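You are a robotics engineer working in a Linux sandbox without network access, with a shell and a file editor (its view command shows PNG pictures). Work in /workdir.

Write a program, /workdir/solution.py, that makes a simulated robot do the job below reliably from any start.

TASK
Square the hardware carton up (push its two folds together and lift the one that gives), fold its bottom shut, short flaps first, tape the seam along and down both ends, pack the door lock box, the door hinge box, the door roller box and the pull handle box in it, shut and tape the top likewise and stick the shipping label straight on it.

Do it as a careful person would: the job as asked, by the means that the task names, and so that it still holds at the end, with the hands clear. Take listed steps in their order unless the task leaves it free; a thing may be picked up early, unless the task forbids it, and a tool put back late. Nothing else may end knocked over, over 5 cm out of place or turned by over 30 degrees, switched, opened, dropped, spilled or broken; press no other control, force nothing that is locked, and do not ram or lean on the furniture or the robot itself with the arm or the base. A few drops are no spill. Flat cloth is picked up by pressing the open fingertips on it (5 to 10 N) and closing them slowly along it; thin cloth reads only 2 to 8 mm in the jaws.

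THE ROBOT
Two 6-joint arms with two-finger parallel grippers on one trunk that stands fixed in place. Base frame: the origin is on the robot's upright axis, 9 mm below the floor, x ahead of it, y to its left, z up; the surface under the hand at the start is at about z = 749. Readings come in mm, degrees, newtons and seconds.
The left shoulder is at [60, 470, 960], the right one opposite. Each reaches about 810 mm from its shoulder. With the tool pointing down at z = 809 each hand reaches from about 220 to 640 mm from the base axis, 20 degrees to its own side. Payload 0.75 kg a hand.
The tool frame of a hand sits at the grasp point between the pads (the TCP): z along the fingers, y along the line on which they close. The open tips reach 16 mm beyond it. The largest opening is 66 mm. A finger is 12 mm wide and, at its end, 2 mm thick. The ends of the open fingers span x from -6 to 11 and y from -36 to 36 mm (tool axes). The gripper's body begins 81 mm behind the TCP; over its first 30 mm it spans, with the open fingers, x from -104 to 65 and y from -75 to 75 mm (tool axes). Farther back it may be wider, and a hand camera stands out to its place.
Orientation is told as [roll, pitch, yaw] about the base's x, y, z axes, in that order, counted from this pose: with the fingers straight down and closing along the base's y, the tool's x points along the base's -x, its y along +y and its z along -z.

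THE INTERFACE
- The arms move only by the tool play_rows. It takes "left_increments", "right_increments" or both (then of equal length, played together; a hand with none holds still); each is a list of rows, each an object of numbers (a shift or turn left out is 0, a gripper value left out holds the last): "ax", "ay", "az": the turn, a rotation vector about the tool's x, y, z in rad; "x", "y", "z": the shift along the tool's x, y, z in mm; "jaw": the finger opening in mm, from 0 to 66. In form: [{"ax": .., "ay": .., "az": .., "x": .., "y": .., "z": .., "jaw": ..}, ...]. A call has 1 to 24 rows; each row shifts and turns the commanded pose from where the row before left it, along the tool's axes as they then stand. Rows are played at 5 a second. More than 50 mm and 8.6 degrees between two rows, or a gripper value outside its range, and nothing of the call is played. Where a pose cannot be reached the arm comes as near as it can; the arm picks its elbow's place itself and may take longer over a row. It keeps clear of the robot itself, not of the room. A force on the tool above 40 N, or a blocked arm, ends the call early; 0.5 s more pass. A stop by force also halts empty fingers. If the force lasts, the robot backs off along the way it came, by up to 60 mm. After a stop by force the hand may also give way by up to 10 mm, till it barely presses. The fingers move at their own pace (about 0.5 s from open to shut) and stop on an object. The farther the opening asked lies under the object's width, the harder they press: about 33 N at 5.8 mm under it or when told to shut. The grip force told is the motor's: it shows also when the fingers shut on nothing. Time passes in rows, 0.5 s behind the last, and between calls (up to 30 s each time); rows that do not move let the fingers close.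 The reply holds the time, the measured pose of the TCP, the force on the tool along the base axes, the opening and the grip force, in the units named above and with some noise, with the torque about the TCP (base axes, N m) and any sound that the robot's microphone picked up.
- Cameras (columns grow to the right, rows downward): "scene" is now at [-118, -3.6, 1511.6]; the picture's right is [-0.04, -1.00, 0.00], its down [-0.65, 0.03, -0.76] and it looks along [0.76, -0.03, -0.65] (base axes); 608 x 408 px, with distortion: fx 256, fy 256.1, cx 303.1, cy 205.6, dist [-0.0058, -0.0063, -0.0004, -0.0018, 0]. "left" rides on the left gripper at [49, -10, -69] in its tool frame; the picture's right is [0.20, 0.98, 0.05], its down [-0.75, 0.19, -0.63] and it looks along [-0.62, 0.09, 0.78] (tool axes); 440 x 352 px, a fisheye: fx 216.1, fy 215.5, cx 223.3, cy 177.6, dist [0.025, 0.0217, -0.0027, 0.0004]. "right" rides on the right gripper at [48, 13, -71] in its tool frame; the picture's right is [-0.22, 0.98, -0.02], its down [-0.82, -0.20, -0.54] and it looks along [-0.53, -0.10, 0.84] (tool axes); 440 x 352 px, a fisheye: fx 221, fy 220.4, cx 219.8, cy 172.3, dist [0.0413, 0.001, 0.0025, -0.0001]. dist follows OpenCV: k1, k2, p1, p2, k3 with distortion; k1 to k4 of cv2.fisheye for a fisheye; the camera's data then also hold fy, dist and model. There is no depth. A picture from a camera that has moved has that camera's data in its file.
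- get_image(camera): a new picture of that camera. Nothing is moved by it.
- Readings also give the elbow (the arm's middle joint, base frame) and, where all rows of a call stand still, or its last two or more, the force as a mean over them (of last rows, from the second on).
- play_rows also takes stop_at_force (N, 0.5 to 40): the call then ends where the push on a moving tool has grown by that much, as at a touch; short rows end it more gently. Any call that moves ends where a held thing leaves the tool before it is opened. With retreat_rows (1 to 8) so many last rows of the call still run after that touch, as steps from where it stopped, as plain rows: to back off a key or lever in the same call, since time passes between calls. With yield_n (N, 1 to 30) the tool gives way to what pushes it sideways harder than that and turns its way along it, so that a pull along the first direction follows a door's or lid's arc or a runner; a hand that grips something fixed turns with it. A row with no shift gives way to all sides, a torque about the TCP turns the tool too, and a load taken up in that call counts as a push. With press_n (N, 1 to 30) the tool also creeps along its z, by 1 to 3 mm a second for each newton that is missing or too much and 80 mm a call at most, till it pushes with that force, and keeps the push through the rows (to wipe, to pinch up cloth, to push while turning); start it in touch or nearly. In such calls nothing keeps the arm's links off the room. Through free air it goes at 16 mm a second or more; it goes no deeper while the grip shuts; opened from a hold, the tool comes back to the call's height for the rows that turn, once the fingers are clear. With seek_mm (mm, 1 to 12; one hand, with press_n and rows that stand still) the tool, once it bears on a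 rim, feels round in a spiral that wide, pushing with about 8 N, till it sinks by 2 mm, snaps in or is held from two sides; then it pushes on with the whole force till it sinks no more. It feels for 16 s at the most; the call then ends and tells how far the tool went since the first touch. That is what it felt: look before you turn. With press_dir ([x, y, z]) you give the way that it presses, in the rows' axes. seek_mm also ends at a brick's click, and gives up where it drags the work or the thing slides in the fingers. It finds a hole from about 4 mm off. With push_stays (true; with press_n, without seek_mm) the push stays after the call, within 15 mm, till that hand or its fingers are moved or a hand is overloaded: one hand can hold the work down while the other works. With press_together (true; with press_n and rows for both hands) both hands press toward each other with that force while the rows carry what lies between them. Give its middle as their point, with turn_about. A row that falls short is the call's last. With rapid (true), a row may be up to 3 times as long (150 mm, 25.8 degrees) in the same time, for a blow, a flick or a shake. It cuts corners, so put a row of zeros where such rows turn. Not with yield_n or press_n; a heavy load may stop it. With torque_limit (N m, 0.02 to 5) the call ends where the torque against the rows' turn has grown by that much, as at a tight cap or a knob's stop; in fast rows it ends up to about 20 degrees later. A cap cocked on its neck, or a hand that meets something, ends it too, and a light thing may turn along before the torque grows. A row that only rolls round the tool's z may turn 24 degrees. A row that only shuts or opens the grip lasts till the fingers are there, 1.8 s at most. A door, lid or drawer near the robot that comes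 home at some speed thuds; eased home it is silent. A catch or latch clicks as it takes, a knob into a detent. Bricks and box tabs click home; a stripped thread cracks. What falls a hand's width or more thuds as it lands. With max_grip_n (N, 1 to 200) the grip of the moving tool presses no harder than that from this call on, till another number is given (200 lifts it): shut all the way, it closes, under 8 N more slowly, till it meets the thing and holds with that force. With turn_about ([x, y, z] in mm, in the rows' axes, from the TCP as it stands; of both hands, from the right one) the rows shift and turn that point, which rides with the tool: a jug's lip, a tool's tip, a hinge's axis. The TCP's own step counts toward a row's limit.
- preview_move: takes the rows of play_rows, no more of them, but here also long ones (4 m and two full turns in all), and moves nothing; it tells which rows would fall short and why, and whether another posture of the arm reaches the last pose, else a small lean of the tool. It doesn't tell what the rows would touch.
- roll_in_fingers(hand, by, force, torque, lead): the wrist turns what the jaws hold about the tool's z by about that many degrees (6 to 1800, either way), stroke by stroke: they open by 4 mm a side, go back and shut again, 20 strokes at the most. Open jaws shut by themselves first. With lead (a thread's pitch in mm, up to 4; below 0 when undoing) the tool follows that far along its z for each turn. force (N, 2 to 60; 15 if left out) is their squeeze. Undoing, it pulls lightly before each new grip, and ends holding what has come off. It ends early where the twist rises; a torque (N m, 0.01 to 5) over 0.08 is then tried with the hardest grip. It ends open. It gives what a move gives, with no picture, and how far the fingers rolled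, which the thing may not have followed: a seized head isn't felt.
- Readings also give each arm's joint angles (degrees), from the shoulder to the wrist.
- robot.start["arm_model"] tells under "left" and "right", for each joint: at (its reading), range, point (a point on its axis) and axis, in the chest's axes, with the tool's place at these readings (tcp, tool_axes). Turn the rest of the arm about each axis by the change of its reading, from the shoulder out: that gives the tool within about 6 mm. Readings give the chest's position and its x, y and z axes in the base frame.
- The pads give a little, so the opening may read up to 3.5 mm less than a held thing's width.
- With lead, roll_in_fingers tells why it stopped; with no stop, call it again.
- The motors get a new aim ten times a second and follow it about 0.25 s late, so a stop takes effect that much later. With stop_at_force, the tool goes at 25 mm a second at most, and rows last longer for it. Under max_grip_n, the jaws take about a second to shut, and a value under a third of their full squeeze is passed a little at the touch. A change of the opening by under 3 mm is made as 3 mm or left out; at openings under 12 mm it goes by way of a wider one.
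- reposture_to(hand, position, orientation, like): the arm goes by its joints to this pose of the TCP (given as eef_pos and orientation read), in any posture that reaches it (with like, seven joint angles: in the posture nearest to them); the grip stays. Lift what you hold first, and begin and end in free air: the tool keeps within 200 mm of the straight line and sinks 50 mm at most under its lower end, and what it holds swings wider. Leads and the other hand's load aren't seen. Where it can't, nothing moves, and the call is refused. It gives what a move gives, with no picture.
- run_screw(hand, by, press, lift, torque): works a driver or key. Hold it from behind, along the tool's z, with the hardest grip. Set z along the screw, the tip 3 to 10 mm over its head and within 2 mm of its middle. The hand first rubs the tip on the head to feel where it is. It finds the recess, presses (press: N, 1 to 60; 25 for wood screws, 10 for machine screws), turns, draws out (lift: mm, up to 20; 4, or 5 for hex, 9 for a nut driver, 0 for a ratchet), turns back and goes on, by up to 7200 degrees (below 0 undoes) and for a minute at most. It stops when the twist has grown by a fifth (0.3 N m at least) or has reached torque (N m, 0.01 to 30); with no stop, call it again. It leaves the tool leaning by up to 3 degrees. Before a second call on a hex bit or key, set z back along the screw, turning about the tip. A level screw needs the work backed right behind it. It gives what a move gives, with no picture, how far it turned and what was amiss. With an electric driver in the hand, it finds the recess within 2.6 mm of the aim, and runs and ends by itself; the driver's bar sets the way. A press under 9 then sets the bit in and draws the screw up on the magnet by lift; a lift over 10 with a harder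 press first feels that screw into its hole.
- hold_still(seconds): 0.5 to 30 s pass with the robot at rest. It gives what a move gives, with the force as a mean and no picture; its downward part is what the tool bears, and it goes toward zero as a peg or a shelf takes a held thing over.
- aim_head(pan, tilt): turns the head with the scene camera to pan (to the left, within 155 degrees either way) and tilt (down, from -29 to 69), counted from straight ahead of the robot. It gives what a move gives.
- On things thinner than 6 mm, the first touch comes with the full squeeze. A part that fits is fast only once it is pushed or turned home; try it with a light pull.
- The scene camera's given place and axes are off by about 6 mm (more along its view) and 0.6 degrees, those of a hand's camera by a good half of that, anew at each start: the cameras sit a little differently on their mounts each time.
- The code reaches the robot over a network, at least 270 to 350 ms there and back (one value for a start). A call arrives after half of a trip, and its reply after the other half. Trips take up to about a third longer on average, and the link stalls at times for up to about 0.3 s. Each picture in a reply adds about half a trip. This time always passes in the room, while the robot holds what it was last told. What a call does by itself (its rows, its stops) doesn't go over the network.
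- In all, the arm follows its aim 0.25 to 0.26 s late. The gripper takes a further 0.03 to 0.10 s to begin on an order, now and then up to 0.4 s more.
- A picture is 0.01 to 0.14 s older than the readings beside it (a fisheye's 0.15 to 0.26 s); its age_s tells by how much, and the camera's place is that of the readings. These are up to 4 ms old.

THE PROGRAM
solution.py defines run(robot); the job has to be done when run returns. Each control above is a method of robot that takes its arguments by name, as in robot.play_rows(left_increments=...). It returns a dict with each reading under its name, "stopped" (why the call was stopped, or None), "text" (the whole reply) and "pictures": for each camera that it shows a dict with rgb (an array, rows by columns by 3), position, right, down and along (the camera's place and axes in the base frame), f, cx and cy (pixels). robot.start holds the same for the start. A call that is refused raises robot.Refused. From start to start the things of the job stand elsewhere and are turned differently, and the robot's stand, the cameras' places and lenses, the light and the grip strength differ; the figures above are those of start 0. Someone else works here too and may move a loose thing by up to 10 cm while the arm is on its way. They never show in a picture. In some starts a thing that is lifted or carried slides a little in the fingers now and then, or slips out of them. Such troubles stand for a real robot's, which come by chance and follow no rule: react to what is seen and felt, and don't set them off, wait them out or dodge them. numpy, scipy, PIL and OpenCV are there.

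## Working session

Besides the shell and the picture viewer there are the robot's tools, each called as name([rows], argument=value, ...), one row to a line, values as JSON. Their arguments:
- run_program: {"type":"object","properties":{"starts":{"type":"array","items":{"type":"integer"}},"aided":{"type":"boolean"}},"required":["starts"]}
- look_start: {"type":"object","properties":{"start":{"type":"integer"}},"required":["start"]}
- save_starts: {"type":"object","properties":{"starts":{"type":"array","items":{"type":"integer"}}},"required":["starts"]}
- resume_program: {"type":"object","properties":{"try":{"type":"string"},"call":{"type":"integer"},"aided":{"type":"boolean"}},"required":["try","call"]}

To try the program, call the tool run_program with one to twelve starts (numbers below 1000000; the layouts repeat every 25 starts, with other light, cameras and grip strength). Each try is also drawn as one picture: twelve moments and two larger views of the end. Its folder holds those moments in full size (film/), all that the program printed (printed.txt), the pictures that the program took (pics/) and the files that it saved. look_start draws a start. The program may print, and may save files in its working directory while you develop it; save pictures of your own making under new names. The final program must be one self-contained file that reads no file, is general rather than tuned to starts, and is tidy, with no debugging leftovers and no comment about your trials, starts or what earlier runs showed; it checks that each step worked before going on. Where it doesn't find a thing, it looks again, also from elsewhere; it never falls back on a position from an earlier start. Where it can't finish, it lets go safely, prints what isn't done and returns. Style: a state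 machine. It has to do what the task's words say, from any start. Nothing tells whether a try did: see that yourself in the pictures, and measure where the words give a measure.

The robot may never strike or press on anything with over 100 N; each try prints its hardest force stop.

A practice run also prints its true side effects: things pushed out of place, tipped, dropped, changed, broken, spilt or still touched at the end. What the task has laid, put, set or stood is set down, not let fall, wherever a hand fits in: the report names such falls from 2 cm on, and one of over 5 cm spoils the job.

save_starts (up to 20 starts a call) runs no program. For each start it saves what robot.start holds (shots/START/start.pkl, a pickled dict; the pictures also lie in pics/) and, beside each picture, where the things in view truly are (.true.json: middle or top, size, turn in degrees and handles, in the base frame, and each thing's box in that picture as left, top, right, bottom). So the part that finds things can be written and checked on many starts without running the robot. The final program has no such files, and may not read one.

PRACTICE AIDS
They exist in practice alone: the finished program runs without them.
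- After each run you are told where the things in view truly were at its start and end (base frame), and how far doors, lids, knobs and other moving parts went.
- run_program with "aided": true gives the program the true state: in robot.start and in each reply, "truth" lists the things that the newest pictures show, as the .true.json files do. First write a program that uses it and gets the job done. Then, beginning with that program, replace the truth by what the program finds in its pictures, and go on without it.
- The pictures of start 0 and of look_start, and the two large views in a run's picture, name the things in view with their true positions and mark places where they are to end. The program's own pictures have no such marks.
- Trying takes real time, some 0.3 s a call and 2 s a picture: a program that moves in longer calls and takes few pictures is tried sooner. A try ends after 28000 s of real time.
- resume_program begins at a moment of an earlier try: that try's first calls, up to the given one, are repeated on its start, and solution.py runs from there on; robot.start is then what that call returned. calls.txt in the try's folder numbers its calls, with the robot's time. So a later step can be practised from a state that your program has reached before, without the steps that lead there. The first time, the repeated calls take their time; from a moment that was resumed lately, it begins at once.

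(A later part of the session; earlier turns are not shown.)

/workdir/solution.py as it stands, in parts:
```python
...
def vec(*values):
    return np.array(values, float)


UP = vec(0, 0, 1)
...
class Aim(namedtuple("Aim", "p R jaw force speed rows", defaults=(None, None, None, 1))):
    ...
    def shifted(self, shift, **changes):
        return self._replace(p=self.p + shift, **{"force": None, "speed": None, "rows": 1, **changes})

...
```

```bash
cd /workdir && sed -n 351,700p src/g_job.py
```

```text
        while norm(way[0].p - flat.p) < 12 and abs(wrap(way[0].yaw - flat.yaw)) < 4:
            if len(way) == 1:
                return "square"
            way.pop(0)
        stop = flat.toward(way[0], 35 / max(35, abs(wrap(way[0].yaw - flat.yaw))))
        paths = {hand: self.easiest(hand, (sliding(flat, stop, hand, pitch) for pitch in (58, 68, 78, 48))) for hand in HANDS}
        self.travel(paths)
        if self.has_moved(scene.find_flat, flat):
            return "plan_squaring"
        self.body.move(paths)
        scene.flat = stop
        return "slide_flat"

    def square(self):
        body, scene, flat = self.body, self.scene, self.scene.flat
        take, bend, leave = squaring(flat, self.overbend)
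        self.travel(take, bend, leave)
        if not scene.tube and self.has_moved(scene.find_flat, flat):
            return "plan_squaring"
        scene.flat, scene.tube = flat, scene.on_bench(flat, -WIDTH / 2)
        body.move(take, 80)
        body.move(bend)
        body.wait(8)
        body.move(leave)
        return "stand_up"

    def stand_up(self):
        body, scene = self.body, self.scene
        tube, goal = self.locate(scene.find_tube, scene.tube.at(0, 0, WIDTH / 2)), self.work_place.raised(OPEN_END)
        if scene.skew < -20:
            self.overbend = min(150, self.overbend + 8)
            scene.flat = scene.on_bench(tube, WIDTH / 2 * (1 + sin(scene.skew)))
            return "square"
        take, carry, leave = max((standing_up(tube, scene.skew, goal, slant, swing) for slant in (10, 20, 32) for swing in (-20, 0, 20)),
                                 key=lambda stages: self.margin({LEFT: sum(stages, [])}, scene.fixtures()))
        self.rest(RIGHT)
        self.travel({LEFT: take + carry})
        if self.has_moved(scene.find_tube, tube):
            return "stand_up"
        body.move({LEFT: take}, max_grip_n=200)
        if body.gap(LEFT) < 0.7:
            raise Setback("the flap is not between the fingers")
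        body.move({LEFT: carry})
        body.move({LEFT: leave})
        scene.carton = goal
        return "true_up"

    def inspect_carton(self):
        """After a mishap: sees whether the carton is flat, lies open or stands."""
        scene = self.scene
        views, results = self.locate(list, scene.tube.at(0, 0, WIDTH / 2)), []
        for state, find in (("plan_squaring", Scene.find_flat), ("stand_up", Scene.find_tube), ("true_up", Scene.find_carton)):
            for near in (scene.tube, self.work_place):
                guess = copy.copy(scene)
                guess.tube, guess.carton = (None if state == "plan_squaring" else near), (near if state == "true_up" else None)
                with contextlib.suppress(Setback):
                    find(guess, views)
                    results.append((guess, state))
        if not results:
            raise Setback("the carton is not to be seen")
        self.bad_places.append(scene.flat)
        self.scene, state = max(results, key=lambda result: result[0].agreement)
        return state

    def true_up(self):
        self.placed_carton(18, 5)
        self.steps_done = 1
        return "fold_short_flaps"

    # ---- shutting and taping

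    def fold_short_flaps(self):
        body, scene, carton = self.body, self.scene, self.placed_carton()
        if max(scene.flaps[1::2]) > 30:
            return "fold_long_flaps"
        hand = RIGHT if scene.flaps[2] < 45 else LEFT
        flare = scene.flare()[0]
        self.travel(*shutting_short_flap(carton, hand, flare))
        if self.has_moved(scene.find_carton, carton):
            return "fold_short_flaps"
        fold, ease = shutting_short_flap(scene.carton, hand, flare)
        scene.flaps[1 - SIDES[hand]] = 85
        with contextlib.suppress(Slip):     # a flap that is pinched right down slides in the fingers
            body.move(fold, 50)
        body.wait(8 if hand == RIGHT else 1)
        body.move(ease, 80)
        if hand == LEFT:
            return "fold_long_flaps"
        for hand in HANDS:
            body.anchor(hand)
        return "fold_short_flaps"

    def begin_long_flap(self, hand):
        """Folds a long flap half way. Returns the carton, and the path that shuts the flap."""
        carton = self.locate_carton([hand])
        number = 2 + SIDES[hand]
        angle = self.scene.flaps[number]
        if angle < -10:
            path = {hand: raising_long_flap(carton, hand)}
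            self.travel(path)
            self.body.move(path, 50)
        begin, rest = shutting_long_flap(carton, hand, angle)
        self.travel({hand: begin + rest})
        self.scene.flaps[number] = 90
        self.body.move({hand: begin}, 40)
        return carton, rest

    def fold_long_flaps(self):
        """The right hand holds its flap down till the left one lies across both."""
        body = self.body
        first, rest = self.begin_long_flap(RIGHT)
        off_short_flap = body.aim(LEFT).shifted(120 * UP - 70 * first.x, speed=120) if body.tip(LEFT)[2] < first.p[2] + 80 else None
        body.move({LEFT: [off_short_flap], RIGHT: [rest[0] if off_short_flap is None else None, *rest]}, 40)
        body.move({RIGHT: [over_long_flap(first, RIGHT, 75), over_long_flap(first, RIGHT, 55),
                           over_long_flap(first, RIGHT, 48, up=12), on_top(first, RIGHT, 25, -30, up=60),
                           on_top(first, RIGHT, 25, -27, 5), on_top(first, RIGHT, 25, -27, 12, rows=3)]}, 60)
        carton, rest = self.begin_long_flap(LEFT)
        body.move({LEFT: rest}, 40)
        body.arms[LEFT].relax()
        body.move({LEFT: [over_long_flap(carton, LEFT, 90, 14)],
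                   RIGHT: [*rocking_off(body.aim(RIGHT), 55), on_top(first, RIGHT, 45, -80, up=70, speed=150)]}, 40)
        self.locate_carton([RIGHT])
        if body.tip(LEFT)[2] - carton.p[2] > SHUT_END + 12:
            raise Setback("the flaps are not shut")
        self.scene.flaps = [90] * 4
        return "take_gun"

    def gun_path(self, gun):
        grip = Spot(gun.world(GUN_GRIP), gun.yaw)
        paths = (raising_gun(Spot(grip.turned(turn).world(-GUN_GRIP), gun.yaw + turn), steepness)
                 for turn in (0, 5, -5, 10, -10) for steepness in (50, SWIVEL))
        return first_good(paths, lambda aims: self.margin({RIGHT: [*aims, aims[-1].shifted(40 * UP)]}, self.scene.fixtures()), 2)

    def take_gun(self):
        body, scene, gun = self.body, self.scene, self.scene.gun
        if self.hold:
            return "tape"
        path = self.gun_path(gun)
        self.travel({RIGHT: [path[0].shifted(100 * UP, jaw=OPEN), *path]})
        try:
            scene.find_gun(body.look(SCENE, RIGHT), gun)
        except Setback:
            self.locate(scene.find_gun, vec(430, -300, scene.bench), [RIGHT], pitch=55)
        if scene.gun.apart(gun) > 20:
            return "take_gun"
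        grip, *rise = self.gun_path(scene.gun)
        self.travel({RIGHT: [grip.shifted(80 * UP, jaw=50), grip, *rise]})
        body.move({RIGHT: [grip.shifted(40 * UP, jaw=50), grip.but(jaw=50, speed=60), grip.but(rows=7)]}, max_grip_n=10)
        if not 17 < body.gap(RIGHT) < 28:
            body.move({RIGHT: [grip.but(jaw=OPEN, rows=3)]})
            raise Setback("the tape gun's handle is not between the fingers")
        self.gun_place = self.gun_place or scene.gun
        body.move({RIGHT: rise}, 70)
        body.move({RIGHT: [rise[-1].but(rows=3)]}, max_grip_n=200)
        self.hold = GUN_HOLD
        body.arms[RIGHT].load = Load(GUN_WEIGHT, self.hold.p + self.hold.R @ GUN_MASS_CENTRE, self.hold.p)
        body.move({RIGHT: [rise[-1].shifted(40 * UP)]}, 70)
        return "tape"

    def pays_out(self, paths):
        """Makes a move with the gun, and tells whether tape was heard to come off the roll."""
        before = self.body.sounds["rip"]
        self.body.move(paths, 30)
        return self.body.sounds["rip"] > before

    def tape(self):
        """The left hand holds the flaps shut till the tape does, and then steadies the carton."""
        body, scene, carton, pressing = self.body, self.scene, self.scene.carton, self.body.aim(LEFT)
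        self.strip_is_whole = False
        self.travel({RIGHT: Taping(carton, self.hold).whole()}, carried=self.hold.outline(), skip=["gun"])
        self.hold = scene.find_hold(body.look(SCENE, RIGHT), body.pose(RIGHT), self.hold)
        legs = Taping(carton, self.hold)
        body.move({RIGHT: legs.approach()})
        for force in (4, 5, 6):
            if self.pays_out({RIGHT: legs.stick(force), LEFT: [None, pressing.but(force=2.5 * carton.x - 14 * UP)]}):
                break
        snaps = body.sounds["snap"]
        body.move({RIGHT: legs.climb(force), LEFT: [None, pressing.but(force=-14 * UP)]}, 30)
        body.move({RIGHT: legs.begin_top()}, 30)
        body.move({LEFT: [*rocking_off(pressing, 70), on_top(carton, LEFT, 0, -55, up=20), on_top(carton, LEFT, 0, -55, 12, rows=4)]}, 60)
        body.move({RIGHT: legs.cross_top(), LEFT: [None, on_top(carton, LEFT, 0, -55, 14, push=2)]}, 30)
        legs = Taping(carton.raised(body.above_aim(RIGHT)), self.hold)
        body.move({RIGHT: legs.leave_top()}, 30)
        for away in (4, 9, 15):
            body.move({RIGHT: legs.clear_edge(away)}, 30)
            if body.above_aim(RIGHT) < 6:
                break
        for force in (3.5, 4.5, 6):
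            if self.pays_out({RIGHT: legs.descend(force)}):
                break
        self.strip_is_whole = body.sounds["snap"] == snaps
        body.move({RIGHT: legs.cut(force)}, 70)
        body.move({LEFT: [*rocking_off(body.aim(LEFT), 25), on_top(carton, LEFT, 0, -70, up=60)]}, 80)
        return "put_gun_back"

    def put_gun_back(self):
        body, scene = self.body, self.scene
        if self.hold:
            top, *sink = self.gun_path(self.gun_place)[::-1]
            self.travel({RIGHT: [top.shifted(40 * UP), top, *sink]}, carried=self.hold.outline(), skip=["gun"])
            body.move({RIGHT: [top.shifted(15 * UP), top.but(speed=30)]})
            body.arms[RIGHT].load = self.hold = None
            body.move({RIGHT: [top.but(rows=3), *sink]}, 70, max_grip_n=10)
            body.move({RIGHT: [sink[-1].but(jaw=50, rows=4), sink[-1].shifted(100 * UP, jaw=OPEN)]}, max_grip_n=200)
            scene.find_gun(body.look(SCENE, RIGHT), self.gun_place)
        return "check_tape"

    def check_tape(self):
        scene, carton = self.scene, self.scene.carton
        self.travel({hand: self.easiest(hand, ([watching(carton.at(-100 * SIDES[hand], 0, 30), carton.yaw + heading, 260, pitch)]
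                                               for pitch in (32, 42) for heading in headings))
                     for hand, headings in ((LEFT, (-20, -35)), (RIGHT, (130, 122)))})
        views = self.body.look(SCENE, *HANDS)
        scene.find_carton(views)
        if min(scene.tape_cover(views)) < 0.6 or not self.strip_is_whole:
            print("No one strip covers the seam and both ends; taping again.")
            self.setbacks["check_tape"] += 2
            return "fold_long_flaps"
        self.steps_done += 1
        return "take_label" if self.packed else "turn_over"

    # ---- packing

    def turn_over(self):
        body, scene = self.body, self.scene
        carton, goal = self.placed_carton(45), self.work_place.raised(SHUT_END)
        take, turn, leave = turning_over(carton, goal)
        self.travel(take, turn, leave)
        if self.has_moved(scene.find_carton, carton):
            return "turn_over"
        body.move(take)
        body.move(turn, 70)
        scene.carton, scene.upright, scene.flaps = goal, True, [0] * 4
        body.move(leave, 60)
        return "spread_flaps"

    def spread_flaps(self):
        """The hand is as wide as the carton, so the long flaps are bent outward."""
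        scene, carton = self.scene, self.placed_carton()
        if max(scene.flaps[1::2]) < -17 or self.spreadings == 2:
            self.travel({RIGHT: [watching(carton.p, 85, 440, 35)]})
            return "pack"
        bend, leave = spreading(carton)
        self.travel(bend, leave)
        if not self.has_moved(scene.find_carton, carton):
            self.body.move(bend, 50)
            self.body.wait(4)
            self.body.move(leave, 60)
            scene.flaps[1::2] = -25, -25
            self.spreadings += 1
        return "spread_flaps"

    def pack(self):
        body, scene = self.body, self.scene
        self.recover_box()
        if len(self.packed) == len(STACKS):
            self.steps_done += 1
            return "fold_short_flaps"
        name = next(name for name in STACKS if name not in self.packed)
        grip = self.plan_grip(name)
        if not grip:
            self.move_box(name)
        elif self.take_box(grip):
            box, (lateral, below) = scene.boxes[name], STACKS[name]
            base = scene.boxes[below].height if below else 0
            self.travel({LEFT: lowering(scene.carton, box, lateral, base, GRIP_DEPTH)}, carried=held_corners(box, GRIP_DEPTH), skip=[name])
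            *path, down = lowering(scene.find_carton(body.look(SCENE, RIGHT)), box, lateral, base, GRIP_DEPTH)
            body.move({LEFT: path}, 90)
            body.arms[LEFT].load = None
            body.move({LEFT: [down.but(rows=4)]})
            self.check_box_grip()
            if body.above_aim(LEFT) > 15:
                raise Setback(f"the {name} does not go down into the carton")
            self.packed.append(name)
            self.box_grip, jaw = None, min(OPEN, body.gap(LEFT) + 9)
            scene.boxes[name] = box._replace(spot=scene.on_bench(scene.carton, STACK_X, lateral))
            body.move({LEFT: [down.but(jaw=jaw, rows=4), down.shifted(-30 * down.R[:, 2], jaw=jaw, speed=50),
                              *(aim.but(jaw=jaw) for aim in path[1::-1])]})
        return "pack"

    # ---- the label

    def take_label(self):
        body, scene = self.body, self.scene
        place, label = label_place(self.placed_carton()), scene.label
        blocks = [block for block in scene.obstacles("carton", *self.packed) if block.distance(label.p[None]) > 5]
        grips = [LabelGrip(slant, tilt, roll) for tilt in (30, 38, 46, 54) for slant in (35, 20, 50, 5) for roll in (90, -90)]
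        grip = self.label_grip = first_good(grips, lambda grip: min(
            self.margin({RIGHT: path}, blocks) for path in (grip.taking(label), grip.laying(place) + grip.leaving(place))), 6)
        self.travel({RIGHT: grip.taking(label)})
        if scene.find_label(body.look(SCENE, RIGHT)).apart(label) > 15:
            return "take_label"
        body.move({RIGHT: grip.taking(label)})
        return "aim_label"

    def aim_label(self):
        """Sees how the label sits between the fingers, and takes it over its place."""
        body, scene, grip = self.body, self.scene, self.label_grip
        for hand, aims in grip.showing(scene.carton.at(0, 0, SHUT_END + 100)).items():
            self.travel({hand: aims}, carried=grip.outline() if hand == RIGHT else ())
        views, tool = body.look(SCENE, *HANDS), body.pose(RIGHT)
        grip = self.label_grip = scene.find_held_label(views[:2], tool, grip)
        if scene.shows_label(views[:1], scene.label.world(LABEL_SHAPE)) or not scene.shows_label(views[1:2], tool.p + grip.outline() @ tool.R.T):
            print("The label has not come off the feeder.")
            return "take_label"
        place = label_place(scene.find_carton(views))
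        self.travel({LEFT: [on_top(scene.carton, LEFT, 0, -90, up=90), *tacking(place)]})
        self.travel({RIGHT: grip.laying(place) + grip.leaving(place)}, carried=grip.outline(12))
        return "lay_label"

    def lay_label(self):
        """The far end goes down first, and the left hand tacks it before the right one lets go."""
        body, grip, place = self.body, self.label_grip, label_place(self.scene.carton)
        body.move({RIGHT: grip.laying(place)}, 30)
        body.move({LEFT: tacking(place)}, 60)
        for aim in grip.leaving(place):
            body.move({RIGHT: [aim]})
        body.move({LEFT: tacking(place)[1::-1]}, 60)
        return "smooth_label"

    def smooth_label(self):
        body, scene = self.body, self.scene

        def find(views):
            return scene.find_stuck_label(views, label_place(scene.find_carton(views)))

        paths = smoothing(scene.carton, self.locate(find, scene.carton.p, pitch=55))
        self.travel(paths)
        body.move(paths, 50)
        body.move({hand: [*rocking_off(body.aim(hand), 40), body.aim(hand).shifted(60 * UP)] for hand in HANDS}, 60)
        askew = abs(wrap(self.locate(find, scene.carton.p, pitch=55).yaw - scene.carton.yaw, 180))
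        print(f"The label is {askew:.1f} degrees off the seam's line.")
        self.steps_done += askew < 6
        return "finish"

    def finish(self):
        if self.box_grip:
            self.park_box()
        self.put_gun_back()
        self.rest(*HANDS)


def run(robot):
    Job(robot).run()
```

```bash
cd /workdir && ./mk final && awk '{ if (length($0)>120) a++; if (length($0)>130) b++; if (length($0)>140) c++ } END {print NR, a, b, c}' solution.py; python3 -m pyflakes solution.py 2>&1 | head; python3 -m pycodestyle --version 2>&1 | head -1; cat src/z_harness.py | cut -c1-200 | head -140
```

```text
2196 79 29 3
python3.13: No module named pyflakes
python3.13: No module named pycodestyle


# ===================================================================== practice harness (not in the final program)
import pickle, time, traceback, builtins
np.set_printoptions(precision=1, suppress=True, linewidth=200)
LOG = open('log.txt', 'w'); DEV = dict(n=0, truth={}, seen=[], shots=[], states={})
def log(*a): builtins.print('\n', *a, file=LOG, flush=True, end='')
def add(*a): builtins.print(' ', *a, file=LOG, flush=True, end='')
def print(*a): log('>>', *a)
def I(v): return ','.join(str(int(round(x))) for x in np.ravel(v))
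def note(reply):
    if 'truth' in reply:
        DEV['seen'] = []
        for t in reply['truth']:
            k = t['name'].replace('hardware carton ', ''); DEV['truth'][k] = t; DEV['seen'].append(k)
def true_carton():
    T = {k: DEV['truth'][k] for k in DEV['seen']}; a = DEV.get('wall', 90)
    for k in ('left wall', 'right wall'): a = T[k]['now'] if k in T else a
    if 'back wall' in T: a = 180 - T['back wall']['now']
    DEV['wall'] = a; s = vec(cos(a), 0, sin(a)) * 76.8; o = -s; A = []; B = []
    mid = {'front': o, 'back': s, 'left': vec(-106.8, 0, 0), 'right': vec(106.8, 0, 0)}
    for k, t in T.items():
        w = k.split()
        if k == 'hardware carton': A += [o]; B += [t['centre']]
        elif w[-1] == 'wall': A += [mid[w[0]]]; B += [t['centre']]
        elif w[-1] == 'flap': A += [mid[w[0]] + vec(0, (1 if w[1] == 'top' else -1) * (47 if w[0] in ('left', 'right') else 50.5), 0)]; B += [t['pivot']]
    A = np.array(A); B = np.array(B, float)
    if len(A) < 3 or np.linalg.svd(A - A.mean(0))[1][1] < 40:
        t = T.get('hardware carton')
        if not t or 'inside' not in T: return None
        X = level(t['yaw']); N = level(t['yaw'] + 90); N = N * np.sign(N @ (vec(*T['inside']['top']) - t['centre'])) * sin(t['tilt']) + UP * cos(t['tilt'])
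        R = np.c_[X, np.cross(N, X), N]
        return vec(*t['centre']) - R @ o, R, a
    R = Rotation.align_vectors(B - B.mean(0), A - A.mean(0))[0].as_matrix()
    return B.mean(0) - R @ A.mean(0), R, a
def clog():
    t = true_carton()
    if t is None: return
    DEV['carton'] = t; fl = ''
    c, R, a = t; o = f"C {I(c)} y{atan2(R[1, 0], R[0, 0]):.0f} w{a:.0f}" + ("" if abs(R[2]).max() > .9995 else f" up{I(R[2] * 57)}")
    for k, t in sorted(DEV['truth'].items(), key=lambda kv: kv[0].split()[::-1]):
        if k.endswith('flap') and k in DEV['seen'] and abs(t['now'] - DEV.get(k, 0)) > 2.5: DEV[k] = t['now']; fl += f" {''.join(w[0] for w in k.split()[:2])}={t['now'] + .01:.0f}"
    now = np.r_[c, 100 * R.ravel(), 1.5 * a]
    if abs(now - DEV.get('last', 0)).max() > 3: add(o); DEV['last'] = now
    if fl: add(fl)
def true_gun(body):
    t = DEV['truth']['red tape gun']; c = vec(*t['centre']); v = vec(*t['handles'][0]) - c
    R = Rotation.align_vectors([v, -body.pose(RIGHT).R[:, 1]], [vec(-93.3, -17.3, 0), vec(0, 1, 0)], weights=[np.inf, 1])[0].as_matrix()
    return c - R @ GUN_MIDDLE, R
def glog(body):
    r, G = true_gun(body); t = body.pose(RIGHT); H = t.R.T @ G; c = DEV['job'].scene.carton
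    add(f"G{I(t.R.T @ (r - t.p))} a{atan2(H[0, 0], H[2, 0]):.0f}" + (f" R{I(Spot(DEV['carton'][0], c.yaw).local(r))}" if c and norm(r - c.p) < 300 else f" z{r[2]:.0f}"))
_call, _look, _step = Body.call, Body.look, Job.step
def call(self, control, **kw):
    DEV['n'] += 1; old = dict(DEV['truth']); reply = _call(self, control, **kw); note(reply)
    if control == 'play_rows':
        o = f"#{DEV['n']}"
        for h in HANDS:
            if h + '_increments' in kw:
                e = self.pose(h).p - self.aim(h).p; dq = abs(self.joints(h) - self.arms[h].q).max(); f = vec(*reply[h + '_ft_force'])
                o += f" |{h[0]} {I(self.tip(h))}" + (f" e{I(e)}" if norm(e) > 3 else '') + (f" dq{dq:.0f}" if dq > 8 else '') + (f" f{I(f)}" if norm(f) > 12 else '') + (f" g{self.gap(h):.1f}" if abs(s
        log(o)
    if reply.get('stopped'): add('STOP', reply['stopped'][:110])
    for l in reply['text'].split('\n'):
        if l and control != 'get_image' and not any(k in l[:25] for k in ('eef_pos', 'orientation', 'ft_', 'mean force', 'finger_gap', 'grip_force', 'joint angles', 'elbow', 'joints allow', 'chest ', 
    if control != 'get_image' or kw['camera'] == SCENE: clog()
    for k in DEV['seen']:
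        t = DEV['truth'][k]
        if k == 'red tape gun' and 15 < self.gap(RIGHT) < 32 and self.arms[RIGHT].load and control == 'play_rows': glog(self)
        elif (k.endswith('box') or k in ('label feeder', 'red tape gun', 'shipping label')) and k in old and norm(vec(*t['centre']) - old[k]['centre']) > 3: add(f"[{k.split()[-2]} {I(t['centre'])} y{t
    return reply
def look(self, *cams):
    views = _look(self, *cams); add('(' + ''.join(c[0] for c in cams) + f"{len(DEV['shots'])})")
    for v in views: DEV['shots'].append((copy.copy(v), dict(n=DEV['n'], state=DEV.get('state'), truth=dict(DEV['truth']), seen=list(DEV['seen']), carton=true_carton(), hands={h: (self.joints(h), self.
    return views
def plain(o):
    if isinstance(o, tuple) and hasattr(o, '_fields'): return ('@nt', type(o).__name__, [plain(v) for v in o])
    if isinstance(o, (list, tuple, set)): return type(o)(plain(v) for v in o)
    if isinstance(o, dict): return {k: plain(v) for k, v in o.items() if k not in ('robot', 'readings')}
    if type(o).__name__ in globals() and hasattr(o, '__dict__') and not isinstance(o, Rotation): return ('@ob', type(o).__name__, plain(o.__dict__))
    return o
def unplain(o):
    if isinstance(o, tuple) and o and isinstance(o[0], str) and o[0] == '@nt': return globals()[o[1]](*unplain(o[2]))
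    if isinstance(o, tuple) and o and isinstance(o[0], str) and o[0] == '@ob': x = object.__new__(globals()[o[1]]); x.__dict__.update(unplain(o[2])); return modern(x)
    if isinstance(o, (list, tuple, set)): return type(o)(unplain(v) for v in o)
    if isinstance(o, dict): return {k: Counter(v) if k in ('visits', 'setbacks', 'sounds') else unplain(v) for k, v in o.items()}
    return o
def modern(x):
    if 'bench_colours' in x.__dict__:
        x.palettes = {c: object.__new__(Palette) for c in x.bench_colours}
        for c, b in x.__dict__.pop('bench_colours').items(): x.palettes[c].bench, x.palettes[c].hues = b, {**HUES, 'card': (-53, .25, .42)}
    return x
class Enough(BaseException): pass
def step(self):
    DEV['state'] = self.state; DEV['states'][DEV['n']] = pickle.dumps((plain(self.__dict__), DEV['truth']))
    log(f"== {self.state} @{DEV['n']} t={self.body.readings['time_s']:.0f}")
    DEV['count'] = DEV.get('count', 0) + 1
    if self.state in UNTIL and DEV['count'] > 1: raise Enough
    _step(self)
Body.call, Body.look, Job.step = call, look, step
def watch_find(kind):
    f = getattr(Scene, 'find_' + kind)
    def g(self, *a, **k):
        r = f(self, *a, **k); T = DEV['truth']; t = None; more = ''
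            s = r.spot if kind == 'box' else r
            if kind in ('carton', 'flat', 'tube'):
                c, R, w = DEV['carton']; t = Spot(c, heading_of(R[:, 0])); more = '' if kind == 'flat' else f" s{self.skew:.0f}" + (f" {I(self.flaps)}" if kind == 'carton' else '')
            elif kind == 'gun': t = Spot(Spot(vec(*T['red tape gun']['centre']), T['red tape gun']['yaw']).world(-GUN_MIDDLE), T['red tape gun']['yaw'])
            elif kind == 'held_label': add(f"{{held {I(r)} agr{self.agreement:.2f}}}")
            elif kind == 'hold': add(f"{{hold {I(r.p)} a{atan2(r.R[0, 0], r.R[2, 0]):.0f}}}")
            else:
                x = T[a[0] if kind == 'box' else 'shipping label']; t = Spot(vec(*x['centre']), x['yaw'] + 90 * (kind != 'box'))

            if t: add(f"{{{kind} {I((s.p - t.p)[:2])} {wrap(s.yaw - t.yaw, 180):.0f}°{more}}}")
        return r
    setattr(Scene, 'find_' + kind, g)
for _k in ('carton', 'flat', 'tube', 'gun', 'hold', 'box', 'label', 'held_label', 'stuck_label'): watch_find(_k)
_cover = Scene.tape_cover
def cover(self, v): r = _cover(self, v); add(f"{{tape {I(100 * np.array(r))}}}"); return r
Scene.tape_cover = cover
def run(robot):
    note(robot.start); job = DEV['job'] = Job(robot)
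    if RESUME:
        DEV['n'] = RESUME[0]; d, tr = pickle.loads(RESUME[1]); job.__dict__.update(unplain(d)); DEV['truth'] = {**tr, **DEV['truth']}
        job.body.robot, job.body.readings = robot, dict(robot.start); job.body.__dict__.setdefault('sounds', Counter()); job.state = STATE or job.state; job.scene.__dict__ = {**Scene().__dict__, **job
        if getattr(job.scene, 'bench_outline', None) is not None: job.scene.bench_edges = ConvexHull(job.scene.bench_outline[:, 0]).equations
    try: (extra if 'extra' in globals() else Job.run)(job)
    except Enough: pass
    except Exception: log(' / '.join(l.strip()[-110:] for l in traceback.format_exc().split('\n') if 'File' in l or l[:1].strip())[-200:][::1].replace('File "solution.py", line ', ''))
    finally:
        log(f"== end t={job.body.readings['time_s']:.0f} cpu={time.process_time():.0f} mb={__import__('resource').getrusage(0).ru_maxrss // 1000}")
        for v, d in DEV['shots']: v.place(job.body.mounts[v.camera])
        pickle.dump([({k: plain(x) for k, x in v.__dict__.items() if k in ('camera', 'stance', 'arm', 'q', 'rgb', 'focal', 'centre', 'lens', 'fisheye', 'p', 'R', 'mount')}, d) for v, d in DEV['shots']
        DEV['states'][-1] = pickle.dumps((plain(job.__dict__), DEV['truth'])); pickle.dump(DEV['states'], open('states.pkl', 'wb'))
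        if AWAY: robot.aim_head(pan=150, tilt=-20)
```

```bash
cd /workdir && cp -r src /tmp/src_125 && ./ed f <<'E'
rocked.shifted(20 * UP)]

class GunHold
=>
rocked.shifted(20 * UP)]


class GunHold
E
./ed g <<'E'
BEST_BOX_PLACE = vec(420, 350)          # where
=>
BEST_BOX_PLACE = vec(420, 350)              # where
E
./mk && grep -c . solution.py
```

```text
1925
```

run_program(starts=[101,104,105,106,111,116,123,124,102,121,122,119], aided=true)

```text
start 101: the program ran to its end; ended at 1155 s after 489 calls; force stops 0; side effects: none; picture: runs/126_start101/film.png
truly, at the start (base frame, mm): hardware carton middle [431.0, 23.0, 748.0], turned -96.0 degrees; door lock box middle [670.0, 123.0, 765.0], turned -58.0 degrees; hardware carton inside top [387.0, 27.0, 825.0], turned -96.0 degrees; door hinge box middle [623.0, 259.0, 762.0], turned 69.0 degrees; door roller box middle [460.0, 313.0, 767.0], turned 51.0 degrees; pull handle box middle [365.0, 274.0, 761.0], turned 90.0 degrees; shipping label middle [521.0, -309.0, 821.0], turned -109.0 degrees; hardware carton back bottom flap middle [328.0, -118.0, 757.0], turned to 0.0 degrees (shut 90.0, open 0.0); hardware carton front bottom flap middle [343.0, 31.0, 748.0], turned to 0.0 degrees (shut 90.0, open 0.0); hardware carton left bottom flap middle [349.0, 61.0, 754.0], turned to 0.0 degrees (shut 90.0, open 0.0); hardware carton back wall middle [417.0, -126.0, 757.0], turned to 178.0 degrees (shut 90.0, open 0.0); hardware carton left wall middle [434.0, 53.0, 754.0], turned to 2.0 degrees (shut 90.0, open 0.0); hardware carton back top flap middle [505.0, -135.0, 757.0], turned to 0.0 degrees (shut 90.0, open 0.0); hardware carton left top flap middle [519.0, 45.0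, 754.0], turned to 0.0 degrees (shut 90.0, open 0.0); hardware carton front top flap middle [519.0, 14.0, 748.0], turned to 0.0 degrees (shut 90.0, open 0.0)
truly, at the end (base frame, mm): hardware carton middle [325.0, -56.0, 798.0], turned 147.0 degrees; hardware carton inside top [366.0, 9.0, 754.0], turned 147.0 degrees; shipping label middle [347.0, -17.0, 851.0], turned -122.0 degrees; red tape gun middle [498.0, -502.0, 775.0], turned 30.0 degrees; label feeder middle [545.0, -318.0, 784.0], turned -109.0 degrees; hardware carton back wall middle [402.0, 77.0, 798.0], turned to 92.5 degrees (shut 90.0, open 0.0); hardware carton right top flap middle [306.0, 49.0, 845.0], turned to 90.0 degrees (shut 90.0, open 0.0); hardware carton back top flap middle [382.0, 45.0, 849.0], turned to 90.2 degrees (shut 90.0, open 0.0); hardware carton right wall middle [273.0, 68.0, 798.0], turned to 87.5 degrees (shut 90.0, open 0.0); hardware carton front top flap middle [345.0, -23.0, 849.0], turned to 90.3 degrees (shut 90.0, open 0.0); hardware carton left top flap middle [420.0, -28.0, 845.0], turned to 90.0 degrees (shut 90.0, open 0.0)
truly, parts that move: hardware carton back bottom flap turns from 90 (shut) to 0 (open) degrees: 0 at the start, -1.9 to 90.3 on the way, 90 at the end; hardware carton front bottom flap turns from 90 (shut) to 0 (open) degrees: 0 at the start, -1.6 to 90.3 on the way, 90 at the end; hardware carton left bottom flap turns from 90 (shut) to 0 (open) degrees: 0 at the start, 0 to 105.7 on the way, 89.7 at the end; hardware carton back wall turns from 90 (shut) to 0 (open) degrees: 178 at the start, 45 to 178 on the way, 92.5 at the end; hardware carton left wall turns from 90 (shut) to 0 (open) degrees: 2 at the start, 2 to 135 on the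 way, 87.5 at the end; hardware carton back top flap turns from 90 (shut) to 0 (open) degrees: 0 at the start, -51.8 to 90.3 on the way, 90.2 at the end; hardware carton left top flap turns from 90 (shut) to 0 (open) degrees: 0 at the start, 0 to 147.2 on the way, 90 at the end; hardware carton front top flap turns from 90 (shut) to 0 (open) degrees: 0 at the start, -52.1 to 90.3 on the way, 90.3 at the end

start 104: the program ran to its end; ended at 1071 s after 435 calls; force stops 0; side effects: none; picture: runs/126_start104/film.png
truly, at the start (base frame, mm): hardware carton middle [442.0, -56.0, 749.0], turned -117.0 degrees; door lock box middle [569.0, 319.0, 766.0], turned 121.0 degrees; hardware carton inside top [402.0, -36.0, 826.0], turned -117.0 degrees; door hinge box middle [648.0, 151.0, 763.0], turned 168.0 degrees; door roller box middle [347.0, 186.0, 767.0], turned -6.0 degrees; pull handle box middle [414.0, 334.0, 762.0], turned -121.0 degrees; shipping label middle [566.0, -314.0, 823.0], turned -70.0 degrees; hardware carton back bottom flap middle [296.0, -150.0, 758.0], turned to 0.0 degrees (shut 90.0, open 0.0); hardware carton left bottom flap middle [380.0, 9.0, 756.0], turned to 0.0 degrees (shut 90.0, open 0.0); hardware carton back wall middle [375.0, -190.0, 758.0], turned to 178.0 degrees (shut 90.0, open 0.0); hardware carton front bottom flap middle [363.0, -16.0, 749.0], turned to 0.0 degrees (shut 90.0, open 0.0); hardware carton left wall middle [456.0, -29.0, 756.0], turned to 2.0 degrees (shut 90.0, open 0.0); hardware carton back top flap middle [455.0, -229.0, 758.0], turned to 0.0 degrees (shut 90.0, open 0.0); hardware carton left top flap middle [532.0, -67.0, 756.0], turned to 0.0 degrees (shut 90.0,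 open 0.0); hardware carton front top flap middle [522.0, -95.0, 749.0], turned to 0.0 degrees (shut 90.0, open 0.0)
truly, at the end (base frame, mm): hardware carton middle [328.0, -65.0, 800.0], turned 145.0 degrees; shipping label middle [352.0, -25.0, 852.0], turned -123.0 degrees; red tape gun middle [554.0, -504.0, 777.0], turned 28.0 degrees; label feeder middle [591.0, -305.0, 785.0], turned -70.0 degrees; hardware carton right top flap middle [313.0, 40.0, 847.0], turned to 90.0 degrees (shut 90.0, open 0.0); hardware carton back wall middle [410.0, 65.0, 800.0], turned to 92.5 degrees (shut 90.0, open 0.0); hardware carton right wall middle [281.0, 61.0, 800.0], turned to 87.5 degrees (shut 90.0, open 0.0); hardware carton front top flap middle [349.0, -34.0, 850.0], turned to 90.3 degrees (shut 90.0, open 0.0); hardware carton back top flap middle [388.0, 33.0, 850.0], turned to 90.2 degrees (shut 90.0, open 0.0); hardware carton left top flap middle [424.0, -41.0, 847.0], turned to 90.0 degrees (shut 90.0, open 0.0); hardware carton left wall middle [457.0, -61.0, 800.0], turned to 87.5 degrees (shut 90.0, open 0.0)
truly, parts that move: hardware carton back bottom flap turns from 90 (shut) to 0 (open) degrees: 0 at the start, -0.9 to 90.3 on the way, 90.2 at the end; hardware carton left bottom flap turns from 90 (shut) to 0 (open) degrees: 0 at the start, 0 to 102.2 on the way, 89.7 at the end; hardware carton back wall turns from 90 (shut) to 0 (open) degrees: 178 at the start, 45 to 178 on the way, 92.5 at the end; hardware carton front bottom flap turns from 90 (shut) to 0 (open) degrees: 0 at the start, 0 to 90.3 on the way, 90.2 at the end; hardware carton left wall turns from 90 (shut) to 0 (open) degrees: 2 at the start, 2 to 135 on the way, 87.5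 at the end; hardware carton back top flap turns from 90 (shut) to 0 (open) degrees: 0 at the start, -49.2 to 90.3 on the way, 90.2 at the end; hardware carton left top flap turns from 90 (shut) to 0 (open) degrees: 0 at the start, 0 to 146.1 on the way, 90 at the end; hardware carton front top flap turns from 90 (shut) to 0 (open) degrees: 0 at the start, -52.7 to 90.3 on the way, 90.3 at the end

start 105: the program ran to its end; ended at 1048 s after 441 calls; force stops 0; side effects: none; picture: runs/126_start105/film.png
truly, at the start (base frame, mm): door lock box middle [633.0, 101.0, 768.0], turned -165.0 degrees; hardware carton inside top [397.0, 149.0, 828.0], turned -115.0 degrees; door hinge box middle [649.0, 233.0, 765.0], turned -65.0 degrees; door roller box middle [395.0, 355.0, 769.0], turned 97.0 degrees; pull handle box middle [326.0, 415.0, 764.0], turned 83.0 degrees; shipping label middle [549.0, -227.0, 825.0], turned -107.0 degrees; hardware carton back wall middle [373.0, -6.0, 761.0], turned to 178.0 degrees (shut 90.0, open 0.0); hardware carton back bottom flap middle [293.0, 32.0, 761.0], turned to 0.0 degrees (shut 90.0, open 0.0); hardware carton back top flap middle [454.0, -43.0, 761.0], turned to 0.0 degrees (shut 90.0, open 0.0); hardware carton left bottom flap middle [373.0, 193.0, 758.0], turned to 0.0 degrees (shut 90.0, open 0.0); hardware carton front bottom flap middle [357.0, 168.0, 752.0], turned to 0.0 degrees (shut 90.0, open 0.0); hardware carton left wall middle [450.0, 157.0, 758.0], turned to 2.0 degrees (shut 90.0, open 0.0); hardware carton left top flap middle [527.0, 121.0, 758.0], turned to 0.0 degrees (shut 90.0, open 0.0); label feeder middle [574.0, -235.0, 787.0], turned -107.0 degrees
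truly, at the end (base frame, mm): hardware carton middle [353.0, -69.0, 802.0], turned 149.0 degrees; shipping label middle [376.0, -31.0, 855.0], turned -120.0 degrees; red tape gun middle [482.0, -427.0, 779.0], turned -28.0 degrees; label feeder middle [574.0, -235.0, 787.0], turned -108.0 degrees; hardware carton front top flap middle [373.0, -36.0, 853.0], turned to 90.3 degrees (shut 90.0, open 0.0); hardware carton right top flap middle [332.0, 36.0, 849.0], turned to 89.9 degrees (shut 90.0, open 0.0); hardware carton back wall middle [427.0, 66.0, 802.0], turned to 92.5 degrees (shut 90.0, open 0.0); hardware carton right wall middle [299.0, 54.0, 802.0], turned to 87.5 degrees (shut 90.0, open 0.0); hardware carton back top flap middle [407.0, 33.0, 853.0], turned to 90.2 degrees (shut 90.0, open 0.0); hardware carton left top flap middle [448.0, -38.0, 849.0], turned to 89.9 degrees (shut 90.0, open 0.0)
truly, parts that move: hardware carton back wall turns from 90 (shut) to 0 (open) degrees: 178 at the start, 45 to 178 on the way, 92.5 at the end; hardware carton back bottom flap turns from 90 (shut) to 0 (open) degrees: 0 at the start, -0.6 to 90.3 on the way, 90.2 at the end; hardware carton back top flap turns from 90 (shut) to 0 (open) degrees: 0 at the start, -51.2 to 90.3 on the way, 90.2 at the end; hardware carton left bottom flap turns from 90 (shut) to 0 (open) degrees: 0 at the start, 0 to 106.3 on the way, 89.7 at the end; hardware carton front bottom flap turns from 90 (shut) to 0 (open) degrees: 0 at the start, 0 to 90.3 on the way, 90.2 at the end; hardware carton left wall turns from 90 (shut) to 0 (open) degrees: 2 at the start, 2 to 135 on the way, 87.5 at the end; hardware carton left top flap turns from 90 (shut) to 0 (open) degrees: 0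 at the start, 0 to 144.8 on the way, 89.9 at the end; hardware carton right wall turns from 90 (shut) to 0 (open) degrees: 2 at the start, 2 to 135 on the way, 87.5 at the end

start 106: the program ran to its end; ended at 321 s after 201 calls; force stops 0; side effects: none; picture: runs/126_start106/film.png
truly, at the start (base frame, mm): door lock box middle [377.0, 148.0, 768.0], turned -174.0 degrees; hardware carton inside top [363.0, -52.0, 828.0], turned -89.0 degrees; door hinge box middle [493.0, 143.0, 765.0], turned 78.0 degrees; door roller box middle [375.0, 259.0, 769.0], turned -44.0 degrees; pull handle box middle [602.0, 203.0, 764.0], turned -48.0 degrees; shipping label middle [609.0, -394.0, 824.0], turned -93.0 degrees; hardware carton left bottom flap middle [322.0, -22.0, 757.0], turned to 0.0 degrees (shut 90.0, open 0.0); hardware carton front bottom flap middle [318.0, -52.0, 751.0], turned to 0.0 degrees (shut 90.0, open 0.0); hardware carton back bottom flap middle [321.0, -202.0, 760.0], turned to 0.0 degrees (shut 90.0, open 0.0); hardware carton left wall middle [407.0, -21.0, 757.0], turned to 2.0 degrees (shut 90.0, open 0.0); hardware carton back wall middle [410.0, -201.0, 760.0], turned to 178.0 degrees (shut 90.0, open 0.0); hardware carton left top flap middle [492.0, -20.0, 757.0], turned to 0.0 degrees (shut 90.0, open 0.0); hardware carton front top flap middle [496.0, -50.0, 751.0], turned to 0.0 degrees (shut 90.0, open 0.0); hardware carton back top flap middle [498.0, -200.0, 760.0], turned to 0.0 degrees (shut 90.0, open 0.0)
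truly, at the end (base frame, mm): hardware carton middle [407.0, -51.0, 751.0], turned -89.0 degrees; door lock box middle [574.0, 354.0, 768.0], turned 90.0 degrees; hardware carton inside top [363.0, -52.0, 828.0], turned -89.0 degrees; door hinge box middle [504.0, 249.0, 765.0], turned 136.0 degrees; door roller box middle [375.0, 259.0, 769.0], turned -44.0 degrees; pull handle box middle [432.0, 354.0, 764.0], turned -45.0 degrees; shipping label middle [609.0, -394.0, 824.0], turned -93.0 degrees; red tape gun middle [408.0, -581.0, 778.0], turned 35.0 degrees; hardware carton right bottom flap middle [325.0, -232.0, 754.0], turned to -0.0 degrees (shut 90.0, open 0.0); hardware carton right wall middle [410.0, -231.0, 754.0], turned to 2.0 degrees (shut 90.0, open 0.0); hardware carton back bottom flap middle [321.0, -202.0, 760.0], turned to 0.0 degrees (shut 90.0, open 0.0); hardware carton back wall middle [410.0, -201.0, 760.0], turned to 178.0 degrees (shut 90.0, open 0.0); label feeder middle [635.0, -395.0, 787.0], turned -93.0 degrees; hardware carton back top flap middle [498.0, -200.0, 760.0], turned to 0.0 degrees (shut 90.0, open 0.0); wedge board middle [417.0, 805.0, 757.0], turned -93.0 degrees
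truly, parts that move: hardware carton left bottom flap turns from 90 (shut) to 0 (open) degrees: 0 at the start, 0 to 0 on the way, 0 at the end; hardware carton front bottom flap turns from 90 (shut) to 0 (open) degrees: 0 at the start, 0 to 0 on the way, 0 at the end; hardware carton back bottom flap turns from 90 (shut) to 0 (open) degrees: 0 at the start, 0 to 0 on the way, 0 at the end; hardware carton left wall turns from 90 (shut) to 0 (open) degrees: 2 at the start, 2 to 2 on the way, 2 at the end; hardware carton back wall turns from 90 (shut) to 0 (open) degrees: 178 at the start, 178 to 178 on the way, 178 at the end; hardware carton left top flap turns from 90 (shut) to 0 (open) degrees: 0 at the start, 0 to 0 on the way, 0 at the end; hardware carton front top flap turns from 90 (shut) to 0 (open) degrees: 0 at the start, 0 to 0 on the way, 0 at the end; hardware carton back top flap turns from 90 (shut) to 0 (open) degrees: 0 at the start, 0 to 0 on the way, 0 at the end

start 111: the program ran to its end; ended at 655 s after 315 calls; force stops 0; side effects: none; picture: runs/126_start111/film.png
truly, at the start (base frame, mm): door lock box middle [466.0, 315.0, 761.0], turned 66.0 degrees; hardware carton inside top [327.0, 29.0, 822.0], turned -58.0 degrees; door hinge box middle [262.0, 170.0, 758.0], turned -8.0 degrees; door roller box middle [557.0, 298.0, 762.0], turned 58.0 degrees; pull handle box middle [559.0, 150.0, 757.0], turned 18.0 degrees; shipping label middle [590.0, -265.0, 819.0], turned -65.0 degrees; hardware carton back bottom flap middle [369.0, -122.0, 755.0], turned to 0.0 degrees (shut 90.0, open 0.0); hardware carton front bottom flap middle [290.0, 6.0, 746.0], turned to 0.0 degrees (shut 90.0, open 0.0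); hardware carton left bottom flap middle [277.0, 33.0, 752.0], turned to 0.0 degrees (shut 90.0, open 0.0); hardware carton left wall middle [349.0, 78.0, 752.0], turned to 2.0 degrees (shut 90.0, open 0.0); hardware carton back wall middle [445.0, -74.0, 755.0], turned to 178.0 degrees (shut 90.0, open 0.0); hardware carton left top flap middle [421.0, 123.0, 752.0], turned to 0.0 degrees (shut 90.0, open 0.0); hardware carton front top flap middle [441.0, 100.0, 746.0], turned to 0.0 degrees (shut 90.0, open 0.0); hardware carton back top flap middle [520.0, -27.0, 755.0], turned to 0.0 degrees (shut 90.0, open 0.0)
truly, at the end (base frame, mm): 
truly, parts that move: hardware carton back bottom flap turns from 90 (shut) to 0 (open) degrees: 0 at the start, 0 to 0 on the way, 0 at the end; hardware carton front bottom flap turns from 90 (shut) to 0 (open) degrees: 0 at the start, 0 to 0 on the way, 0 at the end; hardware carton left bottom flap turns from 90 (shut) to 0 (open) degrees: 0 at the start, 0 to 0 on the way, 0 at the end; hardware carton left wall turns from 90 (shut) to 0 (open) degrees: 2 at the start, 2 to 2 on the way, 2 at the end; hardware carton back wall turns from 90 (shut) to 0 (open) degrees: 178 at the start, 178 to 178 on the way, 178 at the end; hardware carton left top flap turns from 90 (shut) to 0 (open) degrees: 0 at the start, 0 to 0 on the way, 0 at the end; hardware carton front top flap turns from 90 (shut) to 0 (open) degrees: 0 at the start, 0 to 0 on the way, 0 at the end; hardware carton back top flap turns from 90 (shut) to 0 (open) degrees: 0 at the start, 0 to 0 on the way, 0 at the end

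start 116: the program ran to its end; ended at 1189 s after 487 calls; force stops 0; side effects: none; picture: runs/126_start116/film.png
truly, at the start (base frame, mm): hardware carton middle [384.0, 85.0, 737.0], turned -112.0 degrees; door lock box middle [504.0, 335.0, 754.0], turned 42.0 degrees; hardware carton inside top [343.0, 102.0, 813.0], turned -112.0 degrees; door hinge box middle [644.0, 256.0, 751.0], turned -153.0 degrees; door roller box middle [353.0, 406.0, 755.0], turned -172.0 degrees; pull handle box middle [337.0, 298.0, 750.0], turned -109.0 degrees; shipping label middle [459.0, -271.0, 810.0], turned -87.0 degrees; hardware carton back bottom flap middle [246.0, -21.0, 746.0], turned to 0.0 degrees (shut 90.0, open 0.0); hardware carton back wall middle [328.0, -54.0, 746.0], turned to 178.0 degrees (shut 90.0, open 0.0); hardware carton left bottom flap middle [317.0, 145.0, 743.0], turned to 0.0 degrees (shut 90.0, open 0.0); hardware carton back top flap middle [410.0, -87.0, 746.0], turned to 0.0 degrees (shut 90.0, open 0.0); hardware carton front bottom flap middle [302.0, 118.0, 737.0], turned to 0.0 degrees (shut 90.0, open 0.0); hardware carton left wall middle [396.0, 113.0, 743.0], turned to 2.0 degrees (shut 90.0, open 0.0); hardware carton front top flap middle [467.0, 52.0, 737.0], turned to 0.0 degrees (shut 90.0, open 0.0); hardware carton left top flap middle [474.0, 81.0, 743.0], turned to 0.0 degrees (shut 90.0, open 0.0); label feeder middle [485.0, -270.0, 772.0], turned -87.0 degrees
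truly, at the end (base frame, mm): hardware carton middle [351.0, -37.0, 787.0], turned 147.0 degrees; shipping label middle [376.0, 5.0, 840.0], turned -123.0 degrees; red tape gun middle [385.0, -432.0, 764.0], turned 15.0 degrees; label feeder middle [485.0, -270.0, 772.0], turned -87.0 degrees; hardware carton right top flap middle [334.0, 68.0, 834.0], turned to 89.9 degrees (shut 90.0, open 0.0); hardware carton right wall middle [301.0, 88.0, 787.0], turned to 87.5 degrees (shut 90.0, open 0.0); hardware carton back wall middle [430.0, 95.0, 787.0], turned to 92.5 degrees (shut 90.0, open 0.0); hardware carton back top flap middle [409.0, 63.0, 838.0], turned to 90.2 degrees (shut 90.0, open 0.0)
truly, parts that move: hardware carton back bottom flap turns from 90 (shut) to 0 (open) degrees: 0 at the start, -1.5 to 90.3 on the way, 90 at the end; hardware carton back wall turns from 90 (shut) to 0 (open) degrees: 178 at the start, 45 to 178 on the way, 92.5 at the end; hardware carton left bottom flap turns from 90 (shut) to 0 (open) degrees: 0 at the start, 0 to 105.5 on the way, 89.7 at the end; hardware carton back top flap turns from 90 (shut) to 0 (open) degrees: 0 at the start, -50.7 to 90.3 on the way, 90.2 at the end; hardware carton front bottom flap turns from 90 (shut) to 0 (open) degrees: 0 at the start, 0 to 90.3 on the way, 90 at the end; hardware carton left wall turns from 90 (shut) to 0 (open) degrees: 2 at the start, 2 to 135 on the way, 87.5 at the end; hardware carton front top flap turns from 90 (shut) to 0 (open) degrees: 0 at the start, -52.6 to 90.3 on the way, 90.3 at the end; hardware carton left top flap turns from 90 (shut) to 0 (open) degrees: 0 at the start, 0 to 147.6 on the way, 90 at the end

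start 123: the program ran to its end; ended at 1060 s after 453 calls; force stops 0; side effects: none; picture: runs/126_start123/film.png
truly, at the start (base frame, mm): hardware carton middle [469.0, 122.0, 749.0], turned -88.0 degrees; door lock box middle [645.0, 142.0, 767.0], turned 82.0 degrees; hardware carton inside top [424.0, 121.0, 826.0], turned -88.0 degrees; door hinge box middle [391.0, 340.0, 763.0], turned -171.0 degrees; door roller box middle [577.0, 394.0, 768.0], turned 109.0 degrees; pull handle box middle [298.0, 399.0, 762.0], turned -84.0 degrees; shipping label middle [629.0, -136.0, 822.0], turned -94.0 degrees; hardware carton back bottom flap middle [386.0, -31.0, 758.0], turned to 0.0 degrees (shut 90.0, open 0.0); hardware carton back wall middle [474.0, -27.0, 758.0], turned to 178.0 degrees (shut 90.0, open 0.0); hardware carton front bottom flap middle [380.0, 119.0, 749.0], turned to 0.0 degrees (shut 90.0, open 0.0); hardware carton left bottom flap middle [383.0, 149.0, 755.0], turned to 0.0 degrees (shut 90.0, open 0.0); hardware carton back top flap middle [563.0, -24.0, 758.0], turned to 0.0 degrees (shut 90.0, open 0.0); hardware carton left wall middle [468.0, 153.0, 755.0], turned to 2.0 degrees (shut 90.0, open 0.0); hardware carton front top flap middle [558.0, 126.0, 749.0], turned to 0.0 degrees (shut 90.0, open 0.0); hardware carton left top flap middle [553.0, 156.0, 755.0], turned to 0.0 degrees (shut 90.0, open 0.0); label feeder middle [655.0, -138.0, 785.0], turned -94.0 degrees
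truly, at the end (base frame, mm): hardware carton middle [334.0, -50.0, 800.0], turned 145.0 degrees; hardware carton inside top [378.0, 13.0, 755.0], turned 145.0 degrees; shipping label middle [358.0, -8.0, 852.0], turned -125.0 degrees; red tape gun middle [628.0, -314.0, 776.0], turned -44.0 degrees; hardware carton right top flap middle [319.0, 55.0, 846.0], turned to 89.9 degrees (shut 90.0, open 0.0); hardware carton right wall middle [287.0, 76.0, 800.0], turned to 87.5 degrees (shut 90.0, open 0.0); hardware carton back wall middle [416.0, 80.0, 800.0], turned to 92.5 degrees (shut 90.0, open 0.0); hardware carton back top flap middle [394.0, 48.0, 850.0], turned to 90.2 degrees (shut 90.0, open 0.0); hardware carton front top flap middle [355.0, -18.0, 850.0], turned to 90.2 degrees (shut 90.0, open 0.0)
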